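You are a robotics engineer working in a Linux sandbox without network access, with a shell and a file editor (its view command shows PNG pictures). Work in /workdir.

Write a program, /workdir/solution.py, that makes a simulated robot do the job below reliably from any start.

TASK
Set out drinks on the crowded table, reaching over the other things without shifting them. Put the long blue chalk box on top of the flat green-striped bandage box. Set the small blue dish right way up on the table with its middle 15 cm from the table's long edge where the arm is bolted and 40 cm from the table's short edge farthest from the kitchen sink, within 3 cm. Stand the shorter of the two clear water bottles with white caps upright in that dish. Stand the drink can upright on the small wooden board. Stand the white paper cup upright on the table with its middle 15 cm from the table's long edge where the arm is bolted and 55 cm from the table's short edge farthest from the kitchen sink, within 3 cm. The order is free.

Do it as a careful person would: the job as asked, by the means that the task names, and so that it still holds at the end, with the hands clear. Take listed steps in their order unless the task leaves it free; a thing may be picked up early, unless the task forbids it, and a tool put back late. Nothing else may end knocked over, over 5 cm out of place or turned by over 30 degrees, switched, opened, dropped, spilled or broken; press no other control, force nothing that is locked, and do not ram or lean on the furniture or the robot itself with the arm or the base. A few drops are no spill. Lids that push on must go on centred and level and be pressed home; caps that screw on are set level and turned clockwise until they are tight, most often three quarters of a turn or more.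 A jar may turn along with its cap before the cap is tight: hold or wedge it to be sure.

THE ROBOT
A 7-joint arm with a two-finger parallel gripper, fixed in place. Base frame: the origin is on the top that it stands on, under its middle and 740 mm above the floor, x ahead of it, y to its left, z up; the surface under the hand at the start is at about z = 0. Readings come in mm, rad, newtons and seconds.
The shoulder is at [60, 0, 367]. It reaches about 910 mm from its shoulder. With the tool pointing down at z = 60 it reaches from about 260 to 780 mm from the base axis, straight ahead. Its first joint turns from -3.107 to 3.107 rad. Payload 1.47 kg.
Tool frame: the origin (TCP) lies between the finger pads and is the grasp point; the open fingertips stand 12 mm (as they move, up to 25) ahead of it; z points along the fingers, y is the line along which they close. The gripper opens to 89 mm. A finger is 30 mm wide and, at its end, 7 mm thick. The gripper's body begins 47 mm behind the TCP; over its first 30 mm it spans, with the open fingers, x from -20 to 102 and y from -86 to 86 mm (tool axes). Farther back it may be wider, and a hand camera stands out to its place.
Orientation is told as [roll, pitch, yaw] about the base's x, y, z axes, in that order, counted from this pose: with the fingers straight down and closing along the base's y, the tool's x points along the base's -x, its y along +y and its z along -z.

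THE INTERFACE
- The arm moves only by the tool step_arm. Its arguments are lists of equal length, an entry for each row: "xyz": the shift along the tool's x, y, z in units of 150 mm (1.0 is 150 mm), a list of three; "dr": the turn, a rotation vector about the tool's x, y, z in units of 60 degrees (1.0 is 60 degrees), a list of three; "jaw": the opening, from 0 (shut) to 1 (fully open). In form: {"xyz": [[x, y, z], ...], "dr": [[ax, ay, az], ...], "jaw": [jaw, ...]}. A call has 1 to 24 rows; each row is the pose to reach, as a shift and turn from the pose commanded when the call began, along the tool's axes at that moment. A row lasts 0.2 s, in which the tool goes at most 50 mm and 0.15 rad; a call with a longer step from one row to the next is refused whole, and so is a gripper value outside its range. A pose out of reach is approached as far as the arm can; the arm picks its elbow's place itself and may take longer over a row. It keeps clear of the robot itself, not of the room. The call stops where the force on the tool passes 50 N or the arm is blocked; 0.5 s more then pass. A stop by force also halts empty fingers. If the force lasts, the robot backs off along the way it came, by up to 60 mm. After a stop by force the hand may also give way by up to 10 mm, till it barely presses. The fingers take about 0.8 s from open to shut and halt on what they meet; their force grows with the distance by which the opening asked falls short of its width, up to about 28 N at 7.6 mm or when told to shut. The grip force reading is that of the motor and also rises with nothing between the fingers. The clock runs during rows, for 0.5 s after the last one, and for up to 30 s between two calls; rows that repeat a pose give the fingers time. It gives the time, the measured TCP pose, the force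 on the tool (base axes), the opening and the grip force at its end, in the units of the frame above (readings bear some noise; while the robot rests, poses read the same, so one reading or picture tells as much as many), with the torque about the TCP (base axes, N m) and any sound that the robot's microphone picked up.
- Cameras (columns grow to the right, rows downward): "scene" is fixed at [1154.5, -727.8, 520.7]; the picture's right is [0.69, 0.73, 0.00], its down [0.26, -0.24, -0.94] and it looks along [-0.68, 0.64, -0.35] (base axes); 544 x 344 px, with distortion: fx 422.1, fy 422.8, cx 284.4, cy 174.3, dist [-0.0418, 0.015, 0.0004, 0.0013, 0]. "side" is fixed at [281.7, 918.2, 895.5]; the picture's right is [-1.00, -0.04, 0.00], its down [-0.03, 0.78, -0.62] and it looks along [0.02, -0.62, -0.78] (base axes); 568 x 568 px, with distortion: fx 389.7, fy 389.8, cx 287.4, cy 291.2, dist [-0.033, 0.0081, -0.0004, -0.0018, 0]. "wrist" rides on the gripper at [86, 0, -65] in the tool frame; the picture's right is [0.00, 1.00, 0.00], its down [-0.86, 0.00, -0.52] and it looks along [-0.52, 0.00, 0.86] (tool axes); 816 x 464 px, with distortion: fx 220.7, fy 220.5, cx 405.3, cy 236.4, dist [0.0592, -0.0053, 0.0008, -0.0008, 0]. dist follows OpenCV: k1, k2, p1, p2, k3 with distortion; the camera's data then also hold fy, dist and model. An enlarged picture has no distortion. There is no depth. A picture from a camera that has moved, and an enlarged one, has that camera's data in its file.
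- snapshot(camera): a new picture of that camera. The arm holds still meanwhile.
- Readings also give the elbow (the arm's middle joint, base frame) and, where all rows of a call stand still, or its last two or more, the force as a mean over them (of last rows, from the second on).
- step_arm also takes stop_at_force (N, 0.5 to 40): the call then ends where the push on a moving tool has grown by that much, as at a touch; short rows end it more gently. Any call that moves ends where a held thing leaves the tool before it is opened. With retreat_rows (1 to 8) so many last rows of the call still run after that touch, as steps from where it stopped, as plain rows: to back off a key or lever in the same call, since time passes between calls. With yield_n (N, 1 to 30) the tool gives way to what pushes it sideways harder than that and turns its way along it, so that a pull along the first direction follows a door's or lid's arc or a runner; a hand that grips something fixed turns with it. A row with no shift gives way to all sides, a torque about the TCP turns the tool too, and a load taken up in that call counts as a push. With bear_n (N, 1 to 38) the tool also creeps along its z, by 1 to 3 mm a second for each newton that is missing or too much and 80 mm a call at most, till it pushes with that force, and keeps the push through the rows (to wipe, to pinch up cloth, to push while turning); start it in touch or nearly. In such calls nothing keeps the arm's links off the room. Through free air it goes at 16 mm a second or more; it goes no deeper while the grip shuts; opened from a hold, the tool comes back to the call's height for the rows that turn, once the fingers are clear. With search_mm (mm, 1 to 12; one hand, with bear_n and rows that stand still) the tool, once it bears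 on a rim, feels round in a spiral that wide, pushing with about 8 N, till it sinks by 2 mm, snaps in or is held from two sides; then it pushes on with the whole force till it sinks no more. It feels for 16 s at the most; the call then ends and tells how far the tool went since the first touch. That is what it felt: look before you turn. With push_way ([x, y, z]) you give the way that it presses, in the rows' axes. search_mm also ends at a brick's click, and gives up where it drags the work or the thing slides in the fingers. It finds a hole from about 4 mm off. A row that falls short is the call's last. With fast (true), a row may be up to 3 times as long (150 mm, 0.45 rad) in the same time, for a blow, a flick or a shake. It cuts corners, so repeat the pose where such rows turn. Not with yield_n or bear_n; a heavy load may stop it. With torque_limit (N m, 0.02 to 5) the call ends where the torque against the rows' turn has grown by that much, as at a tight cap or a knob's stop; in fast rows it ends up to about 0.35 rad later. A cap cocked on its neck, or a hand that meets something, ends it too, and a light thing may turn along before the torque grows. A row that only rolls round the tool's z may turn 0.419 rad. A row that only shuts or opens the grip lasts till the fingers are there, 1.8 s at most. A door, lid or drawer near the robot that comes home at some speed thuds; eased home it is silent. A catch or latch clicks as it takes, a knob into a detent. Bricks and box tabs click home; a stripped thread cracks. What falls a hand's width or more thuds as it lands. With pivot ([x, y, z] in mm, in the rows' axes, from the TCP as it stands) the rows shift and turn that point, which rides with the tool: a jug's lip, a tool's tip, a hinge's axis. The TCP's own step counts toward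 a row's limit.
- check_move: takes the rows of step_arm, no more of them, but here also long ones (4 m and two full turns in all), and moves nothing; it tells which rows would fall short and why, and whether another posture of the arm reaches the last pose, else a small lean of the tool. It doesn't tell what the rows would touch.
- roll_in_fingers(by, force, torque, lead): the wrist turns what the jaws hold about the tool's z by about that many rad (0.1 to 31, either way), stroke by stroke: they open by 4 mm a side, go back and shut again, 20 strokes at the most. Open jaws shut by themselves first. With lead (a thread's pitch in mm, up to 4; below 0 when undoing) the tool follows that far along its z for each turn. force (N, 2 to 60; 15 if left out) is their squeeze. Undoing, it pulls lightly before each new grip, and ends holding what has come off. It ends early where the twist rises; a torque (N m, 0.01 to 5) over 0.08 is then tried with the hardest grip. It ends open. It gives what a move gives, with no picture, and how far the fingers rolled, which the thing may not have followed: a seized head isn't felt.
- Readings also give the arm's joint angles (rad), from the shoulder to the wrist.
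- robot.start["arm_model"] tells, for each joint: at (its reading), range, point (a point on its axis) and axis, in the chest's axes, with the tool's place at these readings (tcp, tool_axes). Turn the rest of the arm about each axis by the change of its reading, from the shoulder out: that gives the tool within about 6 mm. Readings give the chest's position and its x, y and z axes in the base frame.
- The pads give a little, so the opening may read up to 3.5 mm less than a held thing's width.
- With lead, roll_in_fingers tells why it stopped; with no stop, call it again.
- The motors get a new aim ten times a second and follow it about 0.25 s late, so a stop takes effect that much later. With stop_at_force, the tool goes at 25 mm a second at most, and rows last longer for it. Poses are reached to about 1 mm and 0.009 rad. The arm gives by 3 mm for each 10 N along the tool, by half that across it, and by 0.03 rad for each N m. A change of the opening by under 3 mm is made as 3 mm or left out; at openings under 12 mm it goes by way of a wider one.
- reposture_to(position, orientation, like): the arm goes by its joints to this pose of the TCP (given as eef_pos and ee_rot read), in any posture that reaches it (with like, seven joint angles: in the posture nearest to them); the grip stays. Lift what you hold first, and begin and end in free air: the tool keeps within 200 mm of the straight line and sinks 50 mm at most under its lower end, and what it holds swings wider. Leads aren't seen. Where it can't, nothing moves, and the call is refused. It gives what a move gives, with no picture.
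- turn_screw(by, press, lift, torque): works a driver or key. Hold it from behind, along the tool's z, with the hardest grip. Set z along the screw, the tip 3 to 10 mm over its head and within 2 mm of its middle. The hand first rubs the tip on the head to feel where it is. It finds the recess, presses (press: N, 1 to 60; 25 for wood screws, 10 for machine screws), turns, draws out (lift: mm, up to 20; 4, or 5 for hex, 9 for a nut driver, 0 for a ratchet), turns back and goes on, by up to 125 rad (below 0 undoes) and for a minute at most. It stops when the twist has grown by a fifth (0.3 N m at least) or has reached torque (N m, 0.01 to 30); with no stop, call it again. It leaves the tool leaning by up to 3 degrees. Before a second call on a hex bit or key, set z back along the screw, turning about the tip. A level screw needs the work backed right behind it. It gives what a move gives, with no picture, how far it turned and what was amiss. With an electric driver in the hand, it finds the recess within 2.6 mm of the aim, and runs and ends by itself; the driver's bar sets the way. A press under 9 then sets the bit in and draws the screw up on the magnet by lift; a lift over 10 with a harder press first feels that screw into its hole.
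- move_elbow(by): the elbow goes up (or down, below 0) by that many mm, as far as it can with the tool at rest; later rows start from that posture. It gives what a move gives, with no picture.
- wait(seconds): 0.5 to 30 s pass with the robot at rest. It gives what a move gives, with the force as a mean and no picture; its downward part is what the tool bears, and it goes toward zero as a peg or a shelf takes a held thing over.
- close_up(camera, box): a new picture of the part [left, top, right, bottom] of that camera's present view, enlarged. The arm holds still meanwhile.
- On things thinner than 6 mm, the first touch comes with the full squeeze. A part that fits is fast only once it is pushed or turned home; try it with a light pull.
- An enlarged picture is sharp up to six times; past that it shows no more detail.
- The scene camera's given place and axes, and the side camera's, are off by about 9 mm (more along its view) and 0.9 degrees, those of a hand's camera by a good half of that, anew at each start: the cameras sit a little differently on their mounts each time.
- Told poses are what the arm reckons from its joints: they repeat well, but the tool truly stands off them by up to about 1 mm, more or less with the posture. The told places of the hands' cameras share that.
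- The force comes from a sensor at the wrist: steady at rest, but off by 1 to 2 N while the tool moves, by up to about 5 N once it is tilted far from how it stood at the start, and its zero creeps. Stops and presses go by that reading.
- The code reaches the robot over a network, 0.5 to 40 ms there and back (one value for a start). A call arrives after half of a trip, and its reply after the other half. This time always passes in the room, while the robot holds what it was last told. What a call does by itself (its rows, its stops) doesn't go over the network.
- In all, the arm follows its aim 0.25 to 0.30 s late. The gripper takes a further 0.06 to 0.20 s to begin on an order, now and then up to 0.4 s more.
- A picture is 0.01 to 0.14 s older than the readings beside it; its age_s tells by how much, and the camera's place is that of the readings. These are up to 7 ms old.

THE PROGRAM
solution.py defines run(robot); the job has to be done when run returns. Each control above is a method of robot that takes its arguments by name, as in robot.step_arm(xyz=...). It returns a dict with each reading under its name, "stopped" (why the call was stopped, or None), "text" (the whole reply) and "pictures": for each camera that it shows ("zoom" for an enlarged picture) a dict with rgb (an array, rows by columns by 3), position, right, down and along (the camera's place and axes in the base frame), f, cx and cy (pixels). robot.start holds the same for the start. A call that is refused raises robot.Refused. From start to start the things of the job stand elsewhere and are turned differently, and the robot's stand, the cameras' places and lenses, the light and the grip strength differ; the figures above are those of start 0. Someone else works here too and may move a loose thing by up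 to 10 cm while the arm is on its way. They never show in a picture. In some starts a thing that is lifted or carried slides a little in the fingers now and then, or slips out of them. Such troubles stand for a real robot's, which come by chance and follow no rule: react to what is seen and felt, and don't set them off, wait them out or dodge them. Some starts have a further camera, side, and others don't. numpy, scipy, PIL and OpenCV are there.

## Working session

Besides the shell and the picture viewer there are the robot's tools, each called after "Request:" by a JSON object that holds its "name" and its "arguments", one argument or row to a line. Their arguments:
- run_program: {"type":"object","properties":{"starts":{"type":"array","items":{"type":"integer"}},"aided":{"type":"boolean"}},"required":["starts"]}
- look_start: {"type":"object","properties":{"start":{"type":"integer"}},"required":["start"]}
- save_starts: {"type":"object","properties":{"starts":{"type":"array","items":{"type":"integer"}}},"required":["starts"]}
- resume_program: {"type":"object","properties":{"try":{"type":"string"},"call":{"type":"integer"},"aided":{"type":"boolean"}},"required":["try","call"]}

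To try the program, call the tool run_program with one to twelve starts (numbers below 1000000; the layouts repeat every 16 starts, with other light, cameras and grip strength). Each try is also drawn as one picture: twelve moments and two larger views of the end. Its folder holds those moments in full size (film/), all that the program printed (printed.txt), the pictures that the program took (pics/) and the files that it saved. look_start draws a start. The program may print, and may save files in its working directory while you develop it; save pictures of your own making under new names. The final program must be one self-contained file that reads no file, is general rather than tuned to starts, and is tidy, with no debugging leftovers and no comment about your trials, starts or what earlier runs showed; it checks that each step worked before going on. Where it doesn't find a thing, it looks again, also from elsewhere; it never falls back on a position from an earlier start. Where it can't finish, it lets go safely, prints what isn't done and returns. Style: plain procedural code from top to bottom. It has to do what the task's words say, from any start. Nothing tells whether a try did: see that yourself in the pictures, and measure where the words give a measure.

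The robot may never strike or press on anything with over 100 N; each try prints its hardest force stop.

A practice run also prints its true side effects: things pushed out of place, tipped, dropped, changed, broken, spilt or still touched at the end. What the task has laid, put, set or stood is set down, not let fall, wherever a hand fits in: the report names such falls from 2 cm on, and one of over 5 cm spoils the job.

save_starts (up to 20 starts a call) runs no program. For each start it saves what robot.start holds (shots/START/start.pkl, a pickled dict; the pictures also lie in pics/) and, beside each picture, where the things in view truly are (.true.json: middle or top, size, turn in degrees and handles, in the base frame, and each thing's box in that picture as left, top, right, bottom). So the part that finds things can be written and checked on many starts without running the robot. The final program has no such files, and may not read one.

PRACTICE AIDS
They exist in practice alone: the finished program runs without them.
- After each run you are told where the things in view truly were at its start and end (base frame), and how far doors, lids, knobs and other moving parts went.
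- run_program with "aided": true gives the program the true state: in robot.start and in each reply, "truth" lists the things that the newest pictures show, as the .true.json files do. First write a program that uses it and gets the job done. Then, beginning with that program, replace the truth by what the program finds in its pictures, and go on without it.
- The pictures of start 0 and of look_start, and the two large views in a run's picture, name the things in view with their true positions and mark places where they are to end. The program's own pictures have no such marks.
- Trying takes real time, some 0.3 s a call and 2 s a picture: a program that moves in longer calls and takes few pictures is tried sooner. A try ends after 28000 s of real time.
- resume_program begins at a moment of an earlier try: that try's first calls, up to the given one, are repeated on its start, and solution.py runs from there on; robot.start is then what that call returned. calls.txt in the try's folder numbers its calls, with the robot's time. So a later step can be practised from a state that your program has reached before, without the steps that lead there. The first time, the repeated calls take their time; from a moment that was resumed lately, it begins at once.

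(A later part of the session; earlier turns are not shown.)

```bash
cd /workdir && cat src/g_move.py && cat dev/harness.py dev/drops.py
```

```text
# ---------------------------------------------------------------- moving the arm

def measured_pose(reading):
    return pose(reading["eef_pos"], Rotation.from_euler("xyz", reading["ee_rot"]).as_matrix() @ DOWN)


def arrived(job, reading, target):
    """Note the outcome of a move, and tell whether it went all the way."""
    job.reading = reading
    there = not reading["stopped"] and distance(measured_pose(reading), target) < 5
    job.tool = target if there else measured_pose(reading)
    return there


def follow(job, poses, **options):
    for first in range(0, len(poses), 24):
        part = poses[first:first + 24]
        rows = inv(job.tool) @ part
        reading = job.robot.step_arm(xyz=(rows[:, :3, 3] / 150).tolist(),
                                     dr=(Rotation.from_matrix(rows[:, :3, :3]).as_rotvec(degrees=True) / 60).tolist(),
                                     jaw=[job.opening / 89] * len(part), **options)
        if not arrived(job, reading, part[-1]):
            return False
    return True


def straight(start, end, step):
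    count = int(max(distance(start, end) / step, angle(start, end) / 4)) + 1
    return [between(start, end, k / count) for k in range(1, count + 1)]


def go_straight(job, target, step=20.0, **options):
    return follow(job, straight(job.tool, target, step), **options)


def set_jaws(job, opening):
    job.opening = opening
    follow(job, [job.tool] * 2)


def swing(job, terms):
    """Go by the joints to a pose in the arm's plane, in legs short enough not to sag."""
    start, terms = arm_terms(job.tool)[0], np.array(terms, float)
    count = int(np.abs((terms - start) / [220, 60, 300, 45, 200]).max()) + 1
    for leg in np.linspace(start, terms, count + 1)[1:]:
        target = arm_pose(*leg)
        try:
            there = arrived(job, job.robot.reposture_to(
                position=target[:3, 3].tolist(), like=np.array(posture(*leg)).tolist(),
                orientation=Rotation.from_matrix(target[:3, :3] @ DOWN).as_euler("xyz").tolist()), target)
        except job.robot.Refused:
            rows = [arm_pose(*row) for row in np.linspace(arm_terms(job.tool)[0], leg, 48)]
            there = go_straight(job, rows[0]) and follow(job, rows)
        if not there:
            return False
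    return True


def rise(job):
    if job.tool[2, 3] < TRAVEL_HEIGHT - 10:
        go_straight(job, shifted(job.tool, (TRAVEL_HEIGHT - job.tool[2, 3]) * UP), 25)


def way_out(tool):
    """The steepest way for open fingers to leave what is between them."""
    way = UP - tool[2, 1] * tool[:3, 1]
    return way / norm(way)


def let_go(job, opening):
    set_jaws(job, opening)
    go_straight(job, shifted(job.tool, 45 * way_out(job.tool)), 10)
    rise(job)


# ---------------------------------------------------------------- looking

WIDE = [82, 0, 734, 367]
# Radius, bearing from the table's length, height, pitch and roll; the varied turns show the camera's mount.
SURVEY = [(340, -5, 330, 15, 40), (300, -50, 330, 5, 0), (420, -78, 340, 25, -60), (620, -58, 340, 20, 0),
          (560, -42, 340, 0, 130), (750, -30, 320, 33, 0), (730, -12, 320, 30, -30), (600, -8, 330, 20, 70),
          (450, -28, 340, 35, 0)]


def take_picture(job, box):
    job.reading = job.robot.wait(seconds=0.5)
    shot = job.robot.close_up(camera="wrist", box=box)["pictures"]["zoom"]
    axes = Rotation.from_matrix(np.c_[shot["right"], shot["down"], shot["along"]]).as_matrix()
    rgb = np.asarray(shot["rgb"], np.uint8)
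    return SimpleNamespace(rgb=rgb, told_eye=pose(shot["position"], axes), focal=np.float32(shot["f"]),
                           middle=np.float32([shot["cx"], shot["cy"]]), tool=measured_pose(job.reading),
                           opening=job.reading["gripper_width"], clear=np.pad(np.ones_like(rgb[3:-3, 3:-3, 0]), 3))


def look_at(job, place, half_width):
    """A view of a place from where the hand is."""
    lens = job.robot.start["pictures"]["wrist"]
    eye = pose(lens["position"], np.c_[lens["right"], lens["down"], lens["along"]])
    local = to_frame(job.tool @ inv(measured_pose(job.robot.start)) @ eye, place)
    size, scale = np.array(np.shape(lens["rgb"])[1::-1]), lens["f"] / max(local[2], 40)
    half = size * min(half_width * scale / size[1], 0.5)
    middle = np.clip(local[:2] * scale + [lens["cx"], lens["cy"]], half, size - half)
    box = np.r_[middle - half, middle + half].astype(int).tolist()
    return developed(take_picture(job, box), job.mount, job.table_colour)


def look_round(job, place):
    """Three views of a place, from different sides."""
    radius, bearing = polar(place)
    views = []
    rise(job)
    for outward, sideways in ((-50, -80), (-50, 80), (-160 if radius > 330 else 110, 0)):
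        out = np.clip(radius + outward, 260, 740)
        pitch = np.interp(out, (260, 360, 650, 740), (0, 15, 15, 24))
        swing(job, (out, bearing + np.degrees(sideways / (out + 60)), TRAVEL_HEIGHT, pitch, 0))
        views.append(look_at(job, place, 150))
    return views


def survey(job):
    """Plain pictures of the whole part of the table that the job is in."""
    pictures = []
    rise(job)
    for terms in SURVEY:
        swing(job, np.add(terms, (0, yaw_of(job.table[:3, 0]), 0, 0, 0)))
        pictures.append(take_picture(job, WIDE))
    return pictures


def uncovered(job, name, views):
    """The views without the parts where other known things stand on this one and hide it."""
    covers = {DISH: [CHALK, BOTTLE], BANDAGES: [CHALK], BOARD: [CHALK, DISH, CAN]}.get(name, [])
    return [hiding(view, [body(other, job.things[other]) for other in covers if other in job.things])
            for view in views]


def is_lookalike(job, name, score, at):
    """Whether a fit is to another known thing, or to one that looked like this while the thing was elsewhere."""
    if any(distance(at, other) < 18 for other in job.things.values()):
        return True
    if name not in job.first_poses or distance(at, job.first_poses[name]) < 45:
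        return False
    before = fit(name, at, best_views(job.first_views, at[:3, 3], 5), 2 * SLIDE, [2, 2, 1, 1, 1])[0]
    return before > 0.7 * score


def find(job, name, views, middle, reach):
    """Search the views for a thing near a place; note its pose and tell whether it is there."""
    def on_table(places):
        return np.all(np.abs(to_frame(job.table, places)[:, :2] + [520, 390]) < [560, 420], axis=1)

    for score, at in search(name, uncovered(job, name, views), middle, reach, name in job.upset, on_table):
        expected = norm(at[:3, 3] - middle) < 12
        if score > SHAPES[name].least_score * (0.7 if expected else 1) and not is_lookalike(job, name, score, at):
            job.things[name] = at
            return True
    return False


def find_anywhere(job, name, views):
    return find(job, name, views, to_base(job.table, (-450, -390, 0)), 620)


def locate(job, name):
    """Measure a thing's pose from close by, searching the whole table if it isn't where it was."""
    for _ in range(4):
        if name not in job.things:
            views = [developed(picture, job.mount, job.table_colour) for picture in survey(job)]
            if not find_anywhere(job, name, views):
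                return False
        before = job.things.pop(name)
        views = look_round(job, before[:3, 3])
        if not find(job, name, views, before[:3, 3], 140) and name not in job.upset:
            job.upset.add(name)
            find(job, name, views, before[:3, 3], 140)
        if name in job.things and distance(job.things[name], before) < 60:
            return True
    return False


def still_there(job, name):
    """Whether, in a picture from where the hand is, a thing fits its known place better than any other nearby."""
    at, ticks = job.things[name], np.arange(-108, 109, 6)
    shifts = np.array(sorted(lattice(ticks, ticks, [0]).reshape(-1, 3), key=norm))
    scores = match(name, nudged(at, shifts @ SLIDE), uncovered(job, name, [look_at(job, at[:3, 3], 130)]), 4)
    return scores[norm(shifts, axis=1) < 10].max() >= scores.max()


def take_stock(job):
    """Find the table, the camera's mount, the things and the clutter; tell whether the table was found."""
    pictures = []
    for bearings in ((-15, 30, 75), (120, 50, -60), (-105, -40, 5)):
        for bearing in sorted(bearings, reverse=bool(polar(job.tool[:3, 3])[1] > 30)):
            swing(job, (420, bearing, 420, 31, 0))
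            pictures.append(take_picture(job, [0, 0, 816, 464]))
        job.table_colour = find_table_colour(pictures)
        job.table = find_table([developed(picture, job.mount, job.table_colour) for picture in pictures])
        if job.table is not None:
            break
    else:
        return False
    pictures += survey(job)
    job.mount = find_mount([developed(picture, job.mount, job.table_colour) for picture in pictures])
    views = [developed(picture, job.mount, job.table_colour) for picture in pictures]
    table = find_table(views)
    job.table = job.table if table is None else table
    for name in SHAPES:
        find_anywhere(job, name, views)
    job.first_views, job.first_poses = views, dict(job.things)
    job.clutter = clutter_heights(job, views)
    return True




# ======== development harness (not part of the final program) ========
import pickle as _pk, time as _tm, traceback as _tb
_TN={CHALK:'blue chalk box',BANDAGES:'bandage box',BOARD:'small wooden board',DISH:'blue dish',CAN:'drink can',CUP:'paper cup',BOTTLE:'small water bottle'}
_H=SimpleNamespace(n=0,pics=0,T={},calls=[],f=None,clock=0,depth=0,job=None)
def _log(*a):
    _H.f.write(f'{_H.n:3d} p{_H.pics:<3d}{_H.clock:4.0f}s '+' '.join(str(x) for x in a)+'\n');_H.f.flush()
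def _r(x,k=0): return str(np.round(np.asarray(x,float),k).tolist() if k else np.rint(x).astype(int).tolist()).replace(' ','')
def _err(name,at):
    t=_H.T.get(_TN.get(name))
    return f"{_r(at[:3,3])} t{tilt_of(at):.0f}"+(f" err{_r(at[:3,3]-t['centre'],1)} T{t['tilt']}" if t else '')
class _Proxy:
    def __init__(s,robot): s.robot=robot;s.start=robot.start;s.Refused=robot.Refused
    def __getattr__(s,name):
        def call(**kw):
            _H.n+=1
            try: r=getattr(s.robot,name)(**kw)
            except s.robot.Refused as e:
                _log('REFUSED',name,str(e)[:150]);_H.calls.append((name,kw,None));raise
            _H.clock=r.get('clock',_H.clock);_H.pics+=name=='close_up'
            if name=='close_up': kw=dict(kw,_tag=[(f.f_code.co_name,f.f_locals.get('name')) for f,_ in _tb.walk_stack(__import__('sys')._getframe()) if f.f_code.co_name in('locate','still_there','check_grip','follow_base','survey','take','deliver')][:2])
            _H.calls.append((name,kw,{k:v for k,v in r.items() if k not in('pictures','text')}))
            for t in r.get('truth') or []:
                o=_H.T.get(t['name']);_H.T[t['name']]=t
                if o and 'centre' in t and 'size' in t and t['name'] not in('green cup','small water bottle cap') and norm(np.subtract(t['centre'],o['centre']))>3 and t['name']!=getattr(_H,'held',None): _log('   moved:',t['name'],_r(np.subtract(t['centre'],o['centre'])),'tilt',t.get('tilt'))
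            if r.get('stopped'): _log('   stopped:',r['stopped'][:36],_r(r['eef_pos']),'F',_r(r['contact_force'],1),'w',r['gripper_width'])
            return r
        return call
def _wrap(fn,show):
    g=globals()[fn]
    def w(*a,**k):
        out=g(*a,**k);s=show(out,*a,**k)
        if s: _log(fn,s)
        return out
    globals()[fn]=w
_last={}
_wrap('fit',lambda o,*a,**k:_last.update(fit=o,start=a[1]))
def _others(o): return [e for e in o if distance(e[1],o[0][1])>15 or e[1][:3,2]@o[0][1][:3,2]<.9][:1]
_wrap('search',lambda o,name,v,m,reach,fallen,al:f"{name} r{reach}{' fallen' if fallen else ''} "+(f"{o[0][0]:.2f} {_err(name,o[0][1])}"+''.join(f" | {s:.2f} d{distance(a,o[0][1]):.0f}" for s,a in _others(o)) if o else 'none'))
_wrap('is_lookalike',lambda o,job,name,s,at:o and f'{name} {s:.2f} was {_last["fit"][0]:.2f}')
_wrap('find',lambda o,job,name,*a:not o and name+' NOT FOUND')
_wrap('find_mount',lambda o,v:_r(o[:3,3],1))
_wrap('find_table_colour',lambda o,v:_r(o,2))
_wrap('find_table',lambda o,v:'None' if o is None else f'{_r(o[:3,3],1)} {yaw_of(o[:3,0]):.1f}')
_wrap('plan',lambda o,job,name,t:f'{name} cost {o[0]:.1f} '+(f'{_r(np.r_[arm_terms(o[2])])} w{o[1].width}/{o[1].opening}' if o[1] else ''))
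_wrap('match',lambda o,n,p,*a:_last.update(m=o,p=p))
_wrap('still_there',lambda o,job,name,*a:f'{name} {o or "FALSE"} {_last["m"].max():.2f} d{distance(_last["p"][0],_last["p"][_last["m"].argmax()]):.1f}')
def _took(o,job,name,*a):
    _H.held=_TN[name] if o else None
    return f'{name} {o or "FALSE"} w{job.reading["gripper_width"]} ff{job.reading["finger_force"]} q{_r(job.reading["joint angles"],1)}'
_wrap('take',_took)
_wrap('carry',lambda o,*a,**k:not o and 'FALSE')
_wrap('arrived',lambda o,job,r,t:not o and not r['stopped'] and f'SHORT {_r(measured_pose(r)[:3,3]-t[:3,3])} q{_r(r["joint angles"],1)}')
_wrap('set_down',lambda o,job,*a:f'{o or "FALSE"} {_r(np.r_[arm_terms(job.tool)])} dz{job.tool[2,3]-a[-1][2,3]:.1f} F{_r(job.reading["contact_force"],1)} q{_r(job.reading["joint angles"],1)}')
_wrap('let_go',lambda o,*a:setattr(_H,'held',None))
_wrap('in_the_way',lambda o,job,name:o and f'{name}: {o}')
_wrap('work_on',lambda o,job,name:f'{name} -> {in_place(job,name)}')
_wrap('clutter_heights',lambda o,job,v:_pk.dump(dict(clutter=o,mount=job.mount,table=job.table,table_colour=job.table_colour,things=dict(job.things)),open('job.pkl','wb')))
_run=run
def run(robot):
    _H.f=open('log.txt','w');t0=_tm.process_time()
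    try: _run(_Proxy(robot))
    except Exception:
        _log(_tb.format_exc());print(_tb.format_exc()[-700:])
    finally:
        _log('cpu',round(_tm.process_time()-t0));_pk.dump((robot.start,_H.calls),open('calls.pkl','wb'))


# fault injection: each thing is let fall once, somewhere on its way
_dropped=set();_carry=carry;_swing=swing;_D=SimpleNamespace(left=None,rng=None)
def carry(job,name,hold,target):
    _D.rng=_D.rng or np.random.default_rng(int(abs(job.robot.start['eef_pos'][0])*10))
    if name not in _dropped:
        n=len(lowest_route(job,name,hold,shifted(target@hold.tool,CLEARANCE*UP)))-1
        _dropped.add(name);_D.left=_D.rng.uniform(0,n);_D.hold=hold;_D.name=name
    return _carry(job,name,hold,target)
def swing(job,terms):
    if _D.left is None: return _swing(job,terms)
    if _D.left>1:
        _D.left-=1;return _swing(job,terms)
    a=arm_terms(job.tool)[0];t=a+_D.left*(terms-a);_D.left=None
    t[3]+=(-1 if t[3]>10 else 1)*_D.rng.uniform(5,28)
    _swing(job,t);set_jaws(job,_D.hold.opening);go_straight(job,shifted(job.tool,20*UP));set_jaws(job,0)
    t=_H.T[_TN[_D.name]];_log('INJECTED drop',_D.name,_r(job.tool[:3,3]),t['centre'],t['tilt']);return False
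```

```bash
cd /workdir && cat src/f_plan.py src/d_search.py
```

```text
# ---------------------------------------------------------------- choosing grips and places

def arm_pose(radius, bearing, height, pitch, roll):
    """A tool pose in the arm's plane: the fingers lean outward by pitch; at no roll the camera is outermost."""
    return pose(SHOULDER * [1, 1, 0] + radius * heading(bearing) + height * UP,
                turn("ZYZ", bearing, -pitch, roll + 180) @ DOWN)


def arm_terms(tools):
    """Radius, bearing, height, pitch and roll of tool poses, and their lean out of the arm's plane."""
    radius, bearing = polar(tools[..., :3, 3])
    swung = Rotation.from_rotvec(np.multiply.outer(-bearing, UP), degrees=True)
    pitch, side, roll = (swung * Rotation.from_matrix(tools[..., :3, :3] * [1, -1, -1])).as_euler("YXZ", True).T
    return np.array([radius, bearing, tools[..., 2, 3], -pitch, roll]), side


def wrist_place(radius, height, pitch):
    """Where the wrist joint is from the shoulder: outward and upward."""
    sin, cos = np.sin(np.radians(pitch)), np.cos(np.radians(pitch))
    return radius - 246.8 * sin - 76 * cos, height + 246.8 * cos - 76 * sin - SHOULDER[2]


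def posture(radius, bearing, height, pitch, roll):
    """Joint angles with the elbow up and the whole arm in one upright plane."""
    upper, fore = 297.7, 351.2
    out, up = wrist_place(radius, height, pitch)
    bend = np.arccos(np.clip((out ** 2 + up ** 2 - upper ** 2 - fore ** 2) / (2 * upper * fore), -1, 1))
    shoulder = np.arctan2(out, up) - np.arctan2(fore * np.sin(bend), upper + fore * np.cos(bend)) - 0.177
    elbow = bend + 0.4
    return [np.radians(bearing), shoulder, 0, elbow, 0, np.radians(180 - pitch) - shoulder - elbow, np.radians(-roll)]


TRAVEL_HEIGHT = 255                 # of the TCP, for an empty hand to pass over everything
MARGINS = {0: 20, 8: 4, 16: 1.5, 28: 0.7}     # cost of coming within so many mm of something


def strain(tools):
    """A cost of the arm's posture for each tool pose; infinite where it can't go down to it from above."""
    (radius, _, height, pitch, roll), side = arm_terms(tools)
    out, up = wrist_place(radius, height, pitch)
    far = np.hypot(out, np.maximum(np.abs(up), np.abs(up + TRAVEL_HEIGHT - height))) + side ** 2 / 40
    cost = ((pitch - 12) / 40) ** 2 + (side / 14) ** 2 + (roll / 190) ** 2 + np.maximum(far - 615, 0) / 15
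    cost += np.maximum(200 - out, 0) / 30
    low_over_base = (out < 220) & (up < -170)
    return np.where((far > 643) | (out < 172) | low_over_base | (np.abs(side) > 21) | (np.abs(roll) > 160)
                    | (np.abs(pitch) > 62), np.inf, cost)


def hazards(job, without):
    heights = skyline(job, without)
    return np.array([widened(heights + np.minimum(heights / 3, margin), margin) for margin in MARGINS])


def crowding(job, layers, poses, points):
    """A cost, for each pose, of a body's coming near other things."""
    return list(MARGINS.values()) @ np.clip(depth_in(job, layers, poses, points) / 15, 0, 1)


def grip(point, axes, back, width, opening, shut=0, cost=0.0):
    """A way to hold a thing: the tool's pose in the thing's frame, the width held and the openings to ask for."""
    return SimpleNamespace(tool=pose(point - back * (axes @ DOWN)[:, 2], axes @ DOWN), width=width,
                           opening=opening, shut=shut, cost=cost)


def grips(name):
    """The ways to hold a thing. The dish is pinched by its wall, and so is the soft cup unless it has fallen."""
    found = []
    if name == CHALK:
        for face, lean, flip, along in product(range(4), range(-42, 43, 6), (0, 180), (0, -20, 20)):
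            width, half_height = (36, 13) if face % 2 else (26, 18)
            depth = (half_height - 4 - 15 * abs(np.sin(np.radians(lean)))) / np.cos(np.radians(lean))
            found += [grip(np.array([along, 0, 0]), turn("XYZ", 90 * face, lean, flip), 24.5 - depth, width,
                           width + spare, cost=abs(along) / 20 + (lean / 50) ** 2 + 12 / spare) for spare in (14, 28)]
    for spin, flip in product(range(0, 360, 15), (0, 180)):
        if name == DISH:
            found.append(grip(13 * UP - 46 * heading(spin), turn("ZYZ", spin, -17, flip + 90), 7, 7, 30))
        if name == CUP:
            found += [grip(20 * UP - 35 * heading(spin), turn("ZYZ", spin, -11, flip + 90) @ turn("y", lean), 0, 7, 32,
                           cost=abs(lean) / 30) for lean in range(-30, 31, 10)]
        for lean in range(0, 181, 6):
            axes = turn("ZYZ", spin, -lean, flip)
            if name == CAN:
                found.append(grip(np.interp(lean, (60, 120), (24, -24)) * UP, axes, 0, 53, 80))
            if name == CUP and lean >= 30:
                found.append(grip(-5 * UP, axes, 0, 62, 89, shut=58, cost=4.0))
            if name == BOTTLE and lean <= 48:
                found.append(grip(56 * UP, axes, 6, 30, 58))
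            if name == BOTTLE and lean >= 42:
                found.append(grip(np.interp(lean, (50, 130), (20, -26)) * UP, axes, 0, 49, 72, cost=1.0))
    return found


def facing_arm(name, at):
    """The same pose; a round thing is spun so that its x axis points outward, or upward if it lies."""
    if not SHAPES[name].is_round:
        return at
    way = heading(polar(at[:3, 3])[1]) if abs(at[2, 2]) > 0.7 else UP
    return at @ pose(0, turn("z", yaw_of(way @ at[:3, :3])))


def spins(name, at):
    """The poses that look the same as this one."""
    if SHAPES[name].is_round:
        return [facing_arm(name, at) @ pose(0, turn("z", spin)) for spin in range(0, 360, 15)]
    return [at @ pose(0, turn("ZX", flip, roll)) for flip, roll in product((0, 180), repeat=2)]


def resting(name, place, axes=np.eye(3)):
    """The pose of a thing that rests on a place."""
    return pose(place - foot(name, pose(0, axes)) * UP, axes)


def goal_place(job, name):
    """The middle of the spot that a thing is to stand on."""
    if name in FROM_EDGES:
        return to_base(job.table, -np.r_[FROM_EDGES[name], 0])
    base = STANDS_ON[name]
    return to_base(job.things[base], (-9 if base == DISH else SHAPES[base].size[2] / 2) * UP)


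def goals(job, name):
    """Poses that do the job for a thing, each with a cost for being off the ideal."""
    place = goal_place(job, name)
    if name == CHALK:
        return [(abs(yaw) / 15, resting(name, place, job.things[BANDAGES][:3, :3] @ turn("ZX", yaw, roll)))
                for yaw, roll in product((0, -8, 8, -20, 20), (0, 90))]
    if name == CAN:
        return [(abs(along) / 40, resting(name, place + along * job.things[BOARD][:3, 0])) for along in (0, -40, 40)]
    offsets = product((9, 17), range(0, 360, 45)) if name in FROM_EDGES else []
    return [(off / 16, resting(name, place + off * heading(way))) for off, way in [(0, 0), *offsets]]


def parking(job, name, lying):
    """Poses on the bare table, out of the way, from which a thing can be taken anew."""
    poses = []
    for x, y in product(range(-620, -100, 70), (-110, -180, -300)):
        place = to_base(job.table, (x, y, 0))
        if all(norm(place - goal_place(job, other)) > 115 for other in FROM_EDGES if other != name):
            radius, bearing = polar(place)
            axes = turn("ZY", bearing, (-79 if name == CUP else -90) if lying else 0)
            poses += [(abs(radius - 510) / 50, resting(name, place, axes @ turn("x", roll)))
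                      for roll in ((0, 90) if name == CHALK else [0])]
    return poses


def with_spins(job, name, layers, targets):
    """Costs and poses of all spins of the targets, with the cost of the thing's being crowded there."""
    costs, poses = [], []
    for cost, at in targets:
        cost += crowding(job, layers, shifted(at, 16 * UP)[None], SHAPES[name].hull)[0]
        poses += spins(name, at)
        costs += [cost] * (len(poses) - len(costs))
    return np.array(costs), np.array(poses)


def best_target(job, layers, hold, costs, poses):
    """The least cost, and its pose, for setting down a thing that is held in this grip."""
    costs = costs + strain(poses @ hold.tool)
    near = np.argsort(costs)[:min(60, np.isfinite(costs).sum() + 1)]
    costs = costs[near] + crowding(job, layers, poses[near] @ hold.tool, hand_points(hold.opening))
    return costs.min(), poses[near[costs.argmin()]]


def plan(job, name, targets):
    """The cheapest way to take a thing to one of the targets: its cost, the grip and the tool's pose to take it."""
    at, layers = facing_arm(name, job.things[name]), hazards(job, [name])
    costs, poses = with_spins(job, name, hazards(job, [name, STANDS_ON.get(name)]), targets)
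    holds = [hold for hold in grips(name) if (at @ hold.tool)[2, 2] < -0.45]
    for hold in holds:
        tips = to_base(at @ hold.tool, hand_points(hold.width))[:, 2].min()
        hold.tool = shifted(hold.tool, max(foot(name, at) + 3 - tips, 0) * at[2, :3])
    tools = np.reshape([at @ hold.tool for hold in holds], (-1, 4, 4))
    if not holds:
        return np.inf, None, None
    taking = strain(tools) + [hold.cost for hold in holds]
    for k in np.flatnonzero(np.isfinite(taking)):
        taking[k] += crowding(job, layers, tools[k:k + 1], hand_points(holds[k].opening))[0]
        taking[k] += sum(4 * max(1 - angle(tools[k], tried) / 40, 0) for tried in job.failed_grips
                         if distance(tools[k], tried) < 25)
    best = np.inf, None, None
    for k in np.argsort(taking):
        if taking[k] >= best[0]:
            break
        cost = taking[k] + best_target(job, layers, holds[k], costs, poses)[0]
        if cost < best[0]:
            best = cost, holds[k], tools[k]
    return best


SLIDE = np.eye(6)[:3]                       # freedoms of a fit: shifts alone,
SLIDE_AND_SPIN = np.eye(6)[[0, 1, 2, 5]]    # with a turn about the upright,
ANY_WAY = np.eye(6)                         # or with tilts too


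def best_views(views, place, count):
    """The views that show a place largest."""
    def scale(view):
        depth = (place - view.eye[:3, 3]) @ view.eye[:3, 2]
        clear = pick(view.clear, project(view, place + 25 * np.vstack([np.eye(3), -np.eye(3)])[None])).mean()
        return clear * view.focal / norm(place - view.eye[:3, 3]) if depth > 20 else 0
    return sorted(views, key=scale, reverse=True)[:count]


def refine(name, start, views, reach=4.0):
    """Fit closely; a tilt is taken only where it fits clearly better."""
    level = SLIDE if SHAPES[name].is_round and tilt_of(start) < 1 else SLIDE_AND_SPIN
    score, at = fit(name, start, views, reach * level, [reach, reach, 3, 2, 2, 1.5, 1, 1, 1, 1])
    tilted_score, tilted = fit(name, at, views, ANY_WAY * [2, 2, 3, 7, 7, 2], [3, 3, 2, 2, 2, 1.5, 1.5] + [1] * 7)
    return (tilted_score, tilted) if tilted_score > 1.12 * score else (score, at)


def attitudes(name, fallen):
    """The ways in which a thing may rest."""
    yaws = range(0, 360, 15)
    if name == CHALK:
        rests = product(yaws, (-30, -15, 0, 15, 30), (0, 90)) if fallen else product(yaws, (-15, 0, 15), [0])
        return [turn("ZYX", *angles) for angles in rests]
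    if not SHAPES[name].is_round:
        return [turn("z", yaw) for yaw in yaws]
    lying = [turn("ZY", yaw, {CUP: 79, DISH: 25}.get(name, 90)) for yaw in yaws]
    return [np.eye(3)] + (lying + [turn("x", 180)] if fallen else [])


def paint_volume(views, grid, paints):
    """How much each point of a grid looks like each paint, as a mean over the views."""
    slabs = []
    for slab in np.array_split(grid, 16):
        total, count = 0.0, 0.5
        for view in views:
            pixels = project(view, slab.reshape(len(slab), -1, 3))
            clear = pick(view.clear, pixels).astype(np.float32)
            total = total + np.array([pick(view.paints[paint], pixels) for paint in paints]) * clear
            count = count + clear
        slabs.append((total / (255 * count)).reshape(len(paints), -1))
    return np.hstack(slabs)


def candidates(name, views, middle, reach, fallen, allowed):
    """Poses at which the thing's surface shows its paints in all views, and the space round it does not."""
    thing, cell = SHAPES[name], 6.0
    ticks = np.arange(-reach - 160, reach + 160, cell)
    grid = lattice(middle[0] + ticks, middle[1] + ticks, np.arange(-24, 90 + min(norm(thing.size), 200), cell))
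    strides = np.array([grid.shape[1] * grid.shape[2], grid.shape[2], 1])
    paints, which = np.unique(thing.paint, return_inverse=True)
    volume, grid = paint_volume(views, grid, paints), grid.reshape(-1, 3)
    cells = np.flatnonzero(volume[np.bincount(which, thing.area).argmax()] > 0.15)
    cells = cells[(norm(grid[cells, :2] - middle[:2], axis=1) < reach) & allowed(grid[cells])]
    random, turns, found = np.random.default_rng(0), np.array(attitudes(name, fallen)), []
    for number, axes in enumerate(turns):
        foot = grid[cells, 2] - np.abs(axes[2]) @ thing.size / 2
        spots = cells[(foot > -14) & (foot < (20 if name == BOARD else 70))]
        chance = thing.area * np.maximum(thing.normal @ axes[2] + 0.25, 0)
        some = random.choice(len(chance), 60, p=chance / chance.sum())
        offsets = thing.place[some] @ axes.T
        outward = offsets * [1, 1, 0] + [0.1, 0, 0]
        ring = outward / np.abs(outward @ axes / (thing.size / 2 + 12)).max(axis=1)[:, None] + offsets * UP
        inside, outside = (volume[which[some], spots[:, None] + np.rint(points / cell).astype(int) @ strides]
                           for points in (0.92 * offsets, ring))
        shown = [(inside - 0.6 * outside)[:, which[some] == k].mean(axis=1) for k in set(which[some])]
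        merit = np.mean(shown, axis=0) + 0.5 * np.min(shown, axis=0)
        found.append(np.c_[merit, grid[spots], np.full(len(spots), number)][np.argsort(-merit)[:3000]])
    found, poses = np.vstack(found), []
    while len(found) and len(poses) < (40 if fallen else 24):
        best = found[found[:, 0].argmax()]
        poses.append(pose(best[1:4], turns[int(best[4])]))
        unlike = norm(turns - turns[int(best[4])], axis=(1, 2)) > 0.9
        found = found[(norm(found[:, 1:4] - best[1:4], axis=1) > 22) | unlike[found[:, 4].astype(int)]]
    return poses


def search(name, views, middle, reach, fallen, allowed):
    """Scores and poses of the best fits within reach of a place, the best first."""
    rough = [fit(name, at, best_views(views, at[:3, 3], 5), 6 * SLIDE_AND_SPIN, [7, 5, 4, 3, 2.5], 50)
             for at in candidates(name, views, middle, reach, fallen, allowed)]
    distinct = []
    for _, at in sorted(rough, key=lambda entry: -entry[0]):
        if all(distance(at, other) > 8 or at[:3, 2] @ other[:3, 2] < 0.98 for other in distinct):
            distinct.append(at)
    fine = [refine(name, at, best_views(views, at[:3, 3], 6), 3) for at in distinct[:5]]
    return sorted(fine, key=lambda entry: -entry[0])
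```

```bash
cd /workdir && grep -n -i "dish" runs/016_start203/log.txt | cut -c1-170 | head -70
```

```text
10: 36 p12   39s search blue dish r620 0.81 [583,278,24] t0 err[-0.9,2.3,-0.3] T0 | 0.33 d166
19: 67 p20  110s    moved: blue dish [-8,0,0] tilt 0
36:149 p41  214s search blue dish r140 0.84 [576,278,23] t0 err[-1.1,1.8,-0.7] T0
37:149 p41  214s plan blue dish cost 0.8 [538,28,43,17,90,0] w7/30
38:151 p41  220s    moved: blue dish [-7,-14,0] tilt 0
39:152 p41  222s    moved: blue dish [-15,-33,0] tilt 0
40:154 p42  223s still_there blue dish FALSE 0.46 d53.7
41:157 p42  228s take blue dish FALSE w29.9 ff0.0 q[0.4,0.1,0.1,2.3,-0.0,0.5,-1.6]
42:166 p45  237s search blue dish r140 0.85 [554,231,23] t0 err[-0.6,1.6,-1.0] T0
43:166 p45  237s work_on blue dish -> False
44:175 p48  246s search blue dish r140 0.85 [554,231,23] t0 err[-0.7,1.7,-1.1] T0
45:175 p48  246s plan blue dish cost 1.0 [497,25,43,17,90,0] w7/30
46:180 p49  256s still_there blue dish True 0.72 d0.0
47:183 p50  259s still_there blue dish True 0.70 d0.0
48:184 p50  260s take blue dish True w7.5 ff28.2 q[0.4,0.6,0.0,2.3,0.0,-0.1,-1.6]
49:189 p50  266s INJECTED drop blue dish [422,251,98] [440.0, 280.0, 13.0] 0
51:201 p53  279s search blue dish r140 fallen 0.81 [439,281,36] t180 err[-0.7,1.0,22.7] T0 | 0.81 d23
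52:201 p53  279s work_on blue dish -> False
53:210 p56  288s search blue dish r140 fallen 0.80 [439,281,36] t180 err[-0.8,0.7,23.2] T0 | 0.80 d24
54:210 p56  288s plan blue dish cost inf 
55:210 p56  288s plan blue dish cost inf 
56:219 p59  297s search blue dish r140 fallen 0.81 [439,281,36] t180 err[-0.8,0.9,23.3] T0 | 0.81 d24
57:219 p59  297s work_on blue dish -> False
58:228 p62  306s search blue dish r140 fallen 0.81 [439,281,36] t180 err[-0.9,1.0,23.1] T0 | 0.81 d24
59:228 p62  306s plan blue dish cost inf 
60:228 p62  306s plan blue dish cost inf 
61:237 p65  314s search blue dish r140 fallen 0.81 [439,281,36] t180 err[-0.8,0.7,23.1] T0 | 0.81 d24
62:237 p65  314s work_on blue dish -> False
63:246 p68  324s search blue dish r140 fallen 0.81 [439,281,36] t180 err[-0.8,0.8,23.3] T0 | 0.81 d24
64:246 p68  324s plan blue dish cost inf 
65:246 p68  324s plan blue dish cost inf 
66:255 p71  333s search blue dish r140 fallen 0.81 [439,281,36] t180 err[-0.8,0.8,23.3] T0 | 0.81 d24
67:255 p71  333s work_on blue dish -> False
68:264 p74  341s search blue dish r140 fallen 0.82 [439,281,36] t180 err[-0.8,0.9,23.4] T0 | 0.81 d24
69:264 p74  341s plan blue dish cost inf 
70:264 p74  341s plan blue dish cost inf 
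71:273 p77  348s search blue dish r140 fallen 0.81 [439,281,36] t180 err[-0.6,0.8,23.0] T0 | 0.81 d24
72:273 p77  348s work_on blue dish -> False
73:282 p80  358s search blue dish r140 fallen 0.81 [439,281,36] t180 err[-0.7,0.8,23.3] T0 | 0.80 d24
74:282 p80  358s plan blue dish cost inf 
75:282 p80  358s plan blue dish cost inf 
76:291 p83  368s search blue dish r140 fallen 0.81 [439,281,36] t180 err[-0.8,0.8,23.3] T0 | 0.81 d24
77:291 p83  368s work_on blue dish -> False
119:491 p131 604s search blue dish r140 fallen 0.82 [439,281,36] t180 err[-0.7,0.7,23.3] T0 | 0.81 d24
130:547 p145 667s search blue dish r140 fallen 0.80 [439,281,36] t180 err[-0.9,1.6,23.0] T0 | 0.79 d24
136:569 p151 697s still_there blue dish True 0.81 d0.0
141:599 p157 734s search blue dish r140 fallen 0.80 [439,281,36] t180 err[-0.8,0.8,23.2] T0 | 0.80 d24
147:621 p163 762s still_there blue dish True 0.82 d0.0
152:651 p169 800s search blue dish r140 fallen 0.80 [439,281,36] t180 err[-1.0,0.7,23.1] T0 | 0.80 d24
158:673 p175 826s still_there blue dish True 0.82 d0.0
163:703 p181 861s search blue dish r140 fallen 0.80 [439,281,12] t1 err[-0.9,0.8,-0.5] T0 | 0.80 d24
167:730 p190 886s search blue dish r140 fallen 0.80 [439,281,12] t2 err[-0.8,0.7,-0.8] T0 | 0.79 d24
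```

```bash
cd /workdir && grep -n -i "bottle" runs/016_start208/log.txt | cut -c1-170 | head -50; echo; grep -n -i "cup" runs/016_start215/log.txt | cut -c1-170 | head -60
```

```text
8: 36 p12   41s search short water bottle r620 0.64 [769,327,63] t0 err[-0.1,-0.7,-0.3] T0 | 0.40 d128
9: 36 p12   41s search tall water bottle r620 0.54 [848,230,100] t0 | 0.22 d295
85:385 p96  502s search short water bottle r140 0.56 [769,328,63] t0 err[-0.3,-0.4,-0.3] T0 | 0.31 d139
86:385 p96  502s plan short water bottle cost 1.0 [778,25,124,23,-14,-6] w30/58
87:390 p97  509s still_there short water bottle True 0.48 d0.0
88:393 p98  513s still_there short water bottle True 0.49 d0.0
89:394 p98  514s take short water bottle True w30.0 ff21.9 q[0.5,1.1,-0.1,1.1,-0.1,0.6,0.4]
90:403 p98  530s INJECTED drop short water bottle [403,260,240] [379.0, 243.0, 63.0] 0
92:414 p101 541s search short water bottle r140 fallen 0.28 [312,286,21] t90 err[-67.2,42.9,-42.0] T0 | 0.28 d78
93:414 p101 541s find short water bottle NOT FOUND
94:441 p110 575s search short water bottle r620 fallen 0.34 [379,241,64] t0 err[-0.5,-2.0,0.8] T0 | 0.31 d535
95:441 p110 575s find short water bottle NOT FOUND
96:441 p110 575s work_on short water bottle -> False
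98:477 p122 616s search short water bottle r620 fallen 0.34 [378,241,64] t0 err[-0.5,-2.1,0.8] T0 | 0.31 d536
99:477 p122 616s find short water bottle NOT FOUND
100:477 p122 616s work_on short water bottle -> False
101:504 p131 648s search short water bottle r620 fallen 0.34 [378,241,64] t0 err[-0.6,-2.0,0.6] T0 | 0.31 d535
102:504 p131 648s find short water bottle NOT FOUND

7: 37 p12   42s search paper cup r620 0.68 [493,-626,78] t0 err[-0.4,-0.3,-1.7] T0
94:406 p105 520s search paper cup r140 0.74 [492,-626,79] t0 err[-1.1,-0.5,-1.5] T0
95:406 p105 520s plan paper cup cost 0.9 [727,-55,99,11,75,-3] w7/32
96:411 p106 528s still_there paper cup True 0.61 d6.0
97:414 p107 532s still_there paper cup True 0.55 d0.0
98:415 p107 533s take paper cup True w6.9 ff27.4 q[-0.9,1.1,-0.0,1.1,-0.0,0.8,-1.2]
99:424 p107 548s INJECTED drop paper cup [438,-154,149] [367.0, -153.0, 34.0] 80
101:436 p110 560s search paper cup r140 fallen 0.43 [367,-154,33] t79 err[-0.2,-1.1,-0.9] T80 | 0.27 d29
102:445 p113 567s search paper cup r140 fallen 0.40 [367,-154,33] t81 err[-0.0,-1.4,-1.4] T80 | 0.24 d29
103:445 p113 567s work_on paper cup -> False
104:454 p116 575s search paper cup r140 fallen 0.36 [366,-154,33] t79 err[-0.5,-1.0,-1.2] T80 | 0.24 d33
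105:454 p116 575s plan paper cup cost 33.7 [348,-27,32,18,-20,-7] w62/89
106:454 p116 575s plan paper cup cost 6.7 [348,-27,32,18,160,-7] w62/89
107:459 p117 586s still_there paper cup True 0.42 d0.0
108:460 p117 590s    moved: paper cup [-3,-2,0] tilt 81
110:463 p117 595s take paper cup FALSE w88.8 ff0.0 q[-0.6,-0.5,0.2,2.9,-0.1,0.5,-2.6]
111:472 p120 604s search paper cup r140 fallen 0.35 [361,-159,32] t79 err[-1.1,-1.9,-1.6] T80 | 0.24 d33
112:472 p120 604s work_on paper cup -> False
113:481 p123 611s search paper cup r140 fallen 0.42 [362,-159,32] t81 err[-0.4,-2.3,-2.2] T80 | 0.23 d32
114:481 p123 611s plan paper cup cost 34.1 [346,-28,31,21,-16,-6] w62/89
115:481 p123 611s plan paper cup cost 10.1 [346,-28,31,25,156,6] w62/89
116:481 p123 611s plan paper cup cost 4.3 [346,-28,31,9,-17,-3] w62/89
117:486 p124 621s still_there paper cup True 0.41 d0.0
119:490 p124 631s take paper cup FALSE w88.8 ff0.1 q[1.2,0.4,-2.2,2.6,-2.1,-0.7,-0.9]
120:499 p127 640s search paper cup r140 fallen 0.40 [362,-160,32] t82 err[-0.1,-1.7,-2.1] T80 | 0.23 d31
121:499 p127 640s work_on paper cup -> False
122:508 p130 647s search paper cup r140 fallen 0.41 [362,-159,31] t82 err[-0.1,-1.5,-2.8] T80 | 0.22 d28
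123:508 p130 647s plan paper cup cost 34.1 [346,-28,30,21,-16,-6] w62/89
124:508 p130 647s plan paper cup cost 14.1 [346,-28,30,25,156,6] w62/89
125:508 p130 647s plan paper cup cost 4.3 [346,-28,30,9,-17,-3] w62/89
126:513 p131 655s still_there paper cup True 0.45 d0.0
128:517 p131 664s take paper cup FALSE w88.8 ff0.1 q[-0.5,-0.4,0.1,2.7,-0.0,0.7,0.4]
129:526 p134 670s search paper cup r140 fallen 0.40 [362,-160,32] t81 err[-0.7,-2.2,-2.1] T80 | 0.24 d33
130:526 p134 670s work_on paper cup -> False
131:535 p137 678s search paper cup r140 fallen 0.40 [362,-160,32] t82 err[-0.6,-2.4,-2.2] T80 | 0.25 d28
132:535 p137 678s plan paper cup cost 36.9 [347,-28,31,21,-16,-6] w62/89
133:535 p137 678s plan paper cup cost 38.8 [347,-28,31,21,-16,-6] w62/89
134:535 p137 678s plan paper cup cost 6.7 [347,-28,31,-29,-20,-6] w62/89
135:540 p138 687s still_there paper cup True 0.47 d8.5
136:543 p139 692s still_there paper cup FALSE 0.28 d45.7
137:546 p139 697s take paper cup FALSE w88.8 ff0.0 q[-0.4,0.1,-0.0,2.1,-0.1,1.4,0.4]
138:555 p142 704s search paper cup r140 fallen 0.35 [362,-160,33] t79 err[-1.3,-1.7,-1.2] T80 | 0.24 d33
139:555 p142 704s work_on paper cup -> False
140:564 p145 712s search paper cup r140 fallen 0.40 [363,-160,32] t82 err[-0.5,-2.3,-2.3] T80 | 0.24 d17
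141:564 p145 712s plan paper cup cost 36.7 [347,-28,31,26,-24,6] w62/89
142:564 p145 712s plan paper cup cost 14.0 [347,-28,31,26,156,6] w62/89
143:564 p145 712s plan paper cup cost 7.3 [347,-28,31,20,-23,8] w62/89
144:569 p146 722s still_there paper cup True 0.41 d0.0
146:573 p146 731s take paper cup FALSE w88.8 ff0.1 q[1.3,0.4,-2.3,2.6,-2.2,-0.7,-0.8]
147:582 p149 740s search paper cup r140 fallen 0.41 [363,-160,32] t81 err[-0.4,-2.3,-2.3] T80 | 0.24 d32
148:582 p149 740s work_on paper cup -> False
149:591 p152 748s search paper cup r140 fallen 0.39 [363,-160,31] t82 err[-0.4,-2.4,-2.9] T80 | 0.24 d33
150:591 p152 748s plan paper cup cost 36.9 [347,-28,30,21,-16,-6] w62/89
151:591 p152 748s plan paper cup cost 38.8 [347,-28,30,21,-16,-6] w62/89
152:591 p152 748s plan paper cup cost 7.3 [347,-28,30,20,-23,8] w62/89
153:596 p153 756s still_there paper cup True 0.53 d0.0
155:600 p153 766s take paper cup FALSE w88.8 ff0.0 q[-0.4,-0.6,-0.2,2.9,0.1,0.5,0.1]
156:609 p156 772s search paper cup r140 fallen 0.35 [363,-160,31] t79 err[-1.4,-1.3,-2.6] T80 | 0.22 d28
157:609 p156 772s work_on paper cup -> False
182:741 p191 917s search paper cup r140 fallen 0.34 [363,-160,32] t79 err[-1.3,-1.3,-1.7] T80 | 0.23 d31
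```

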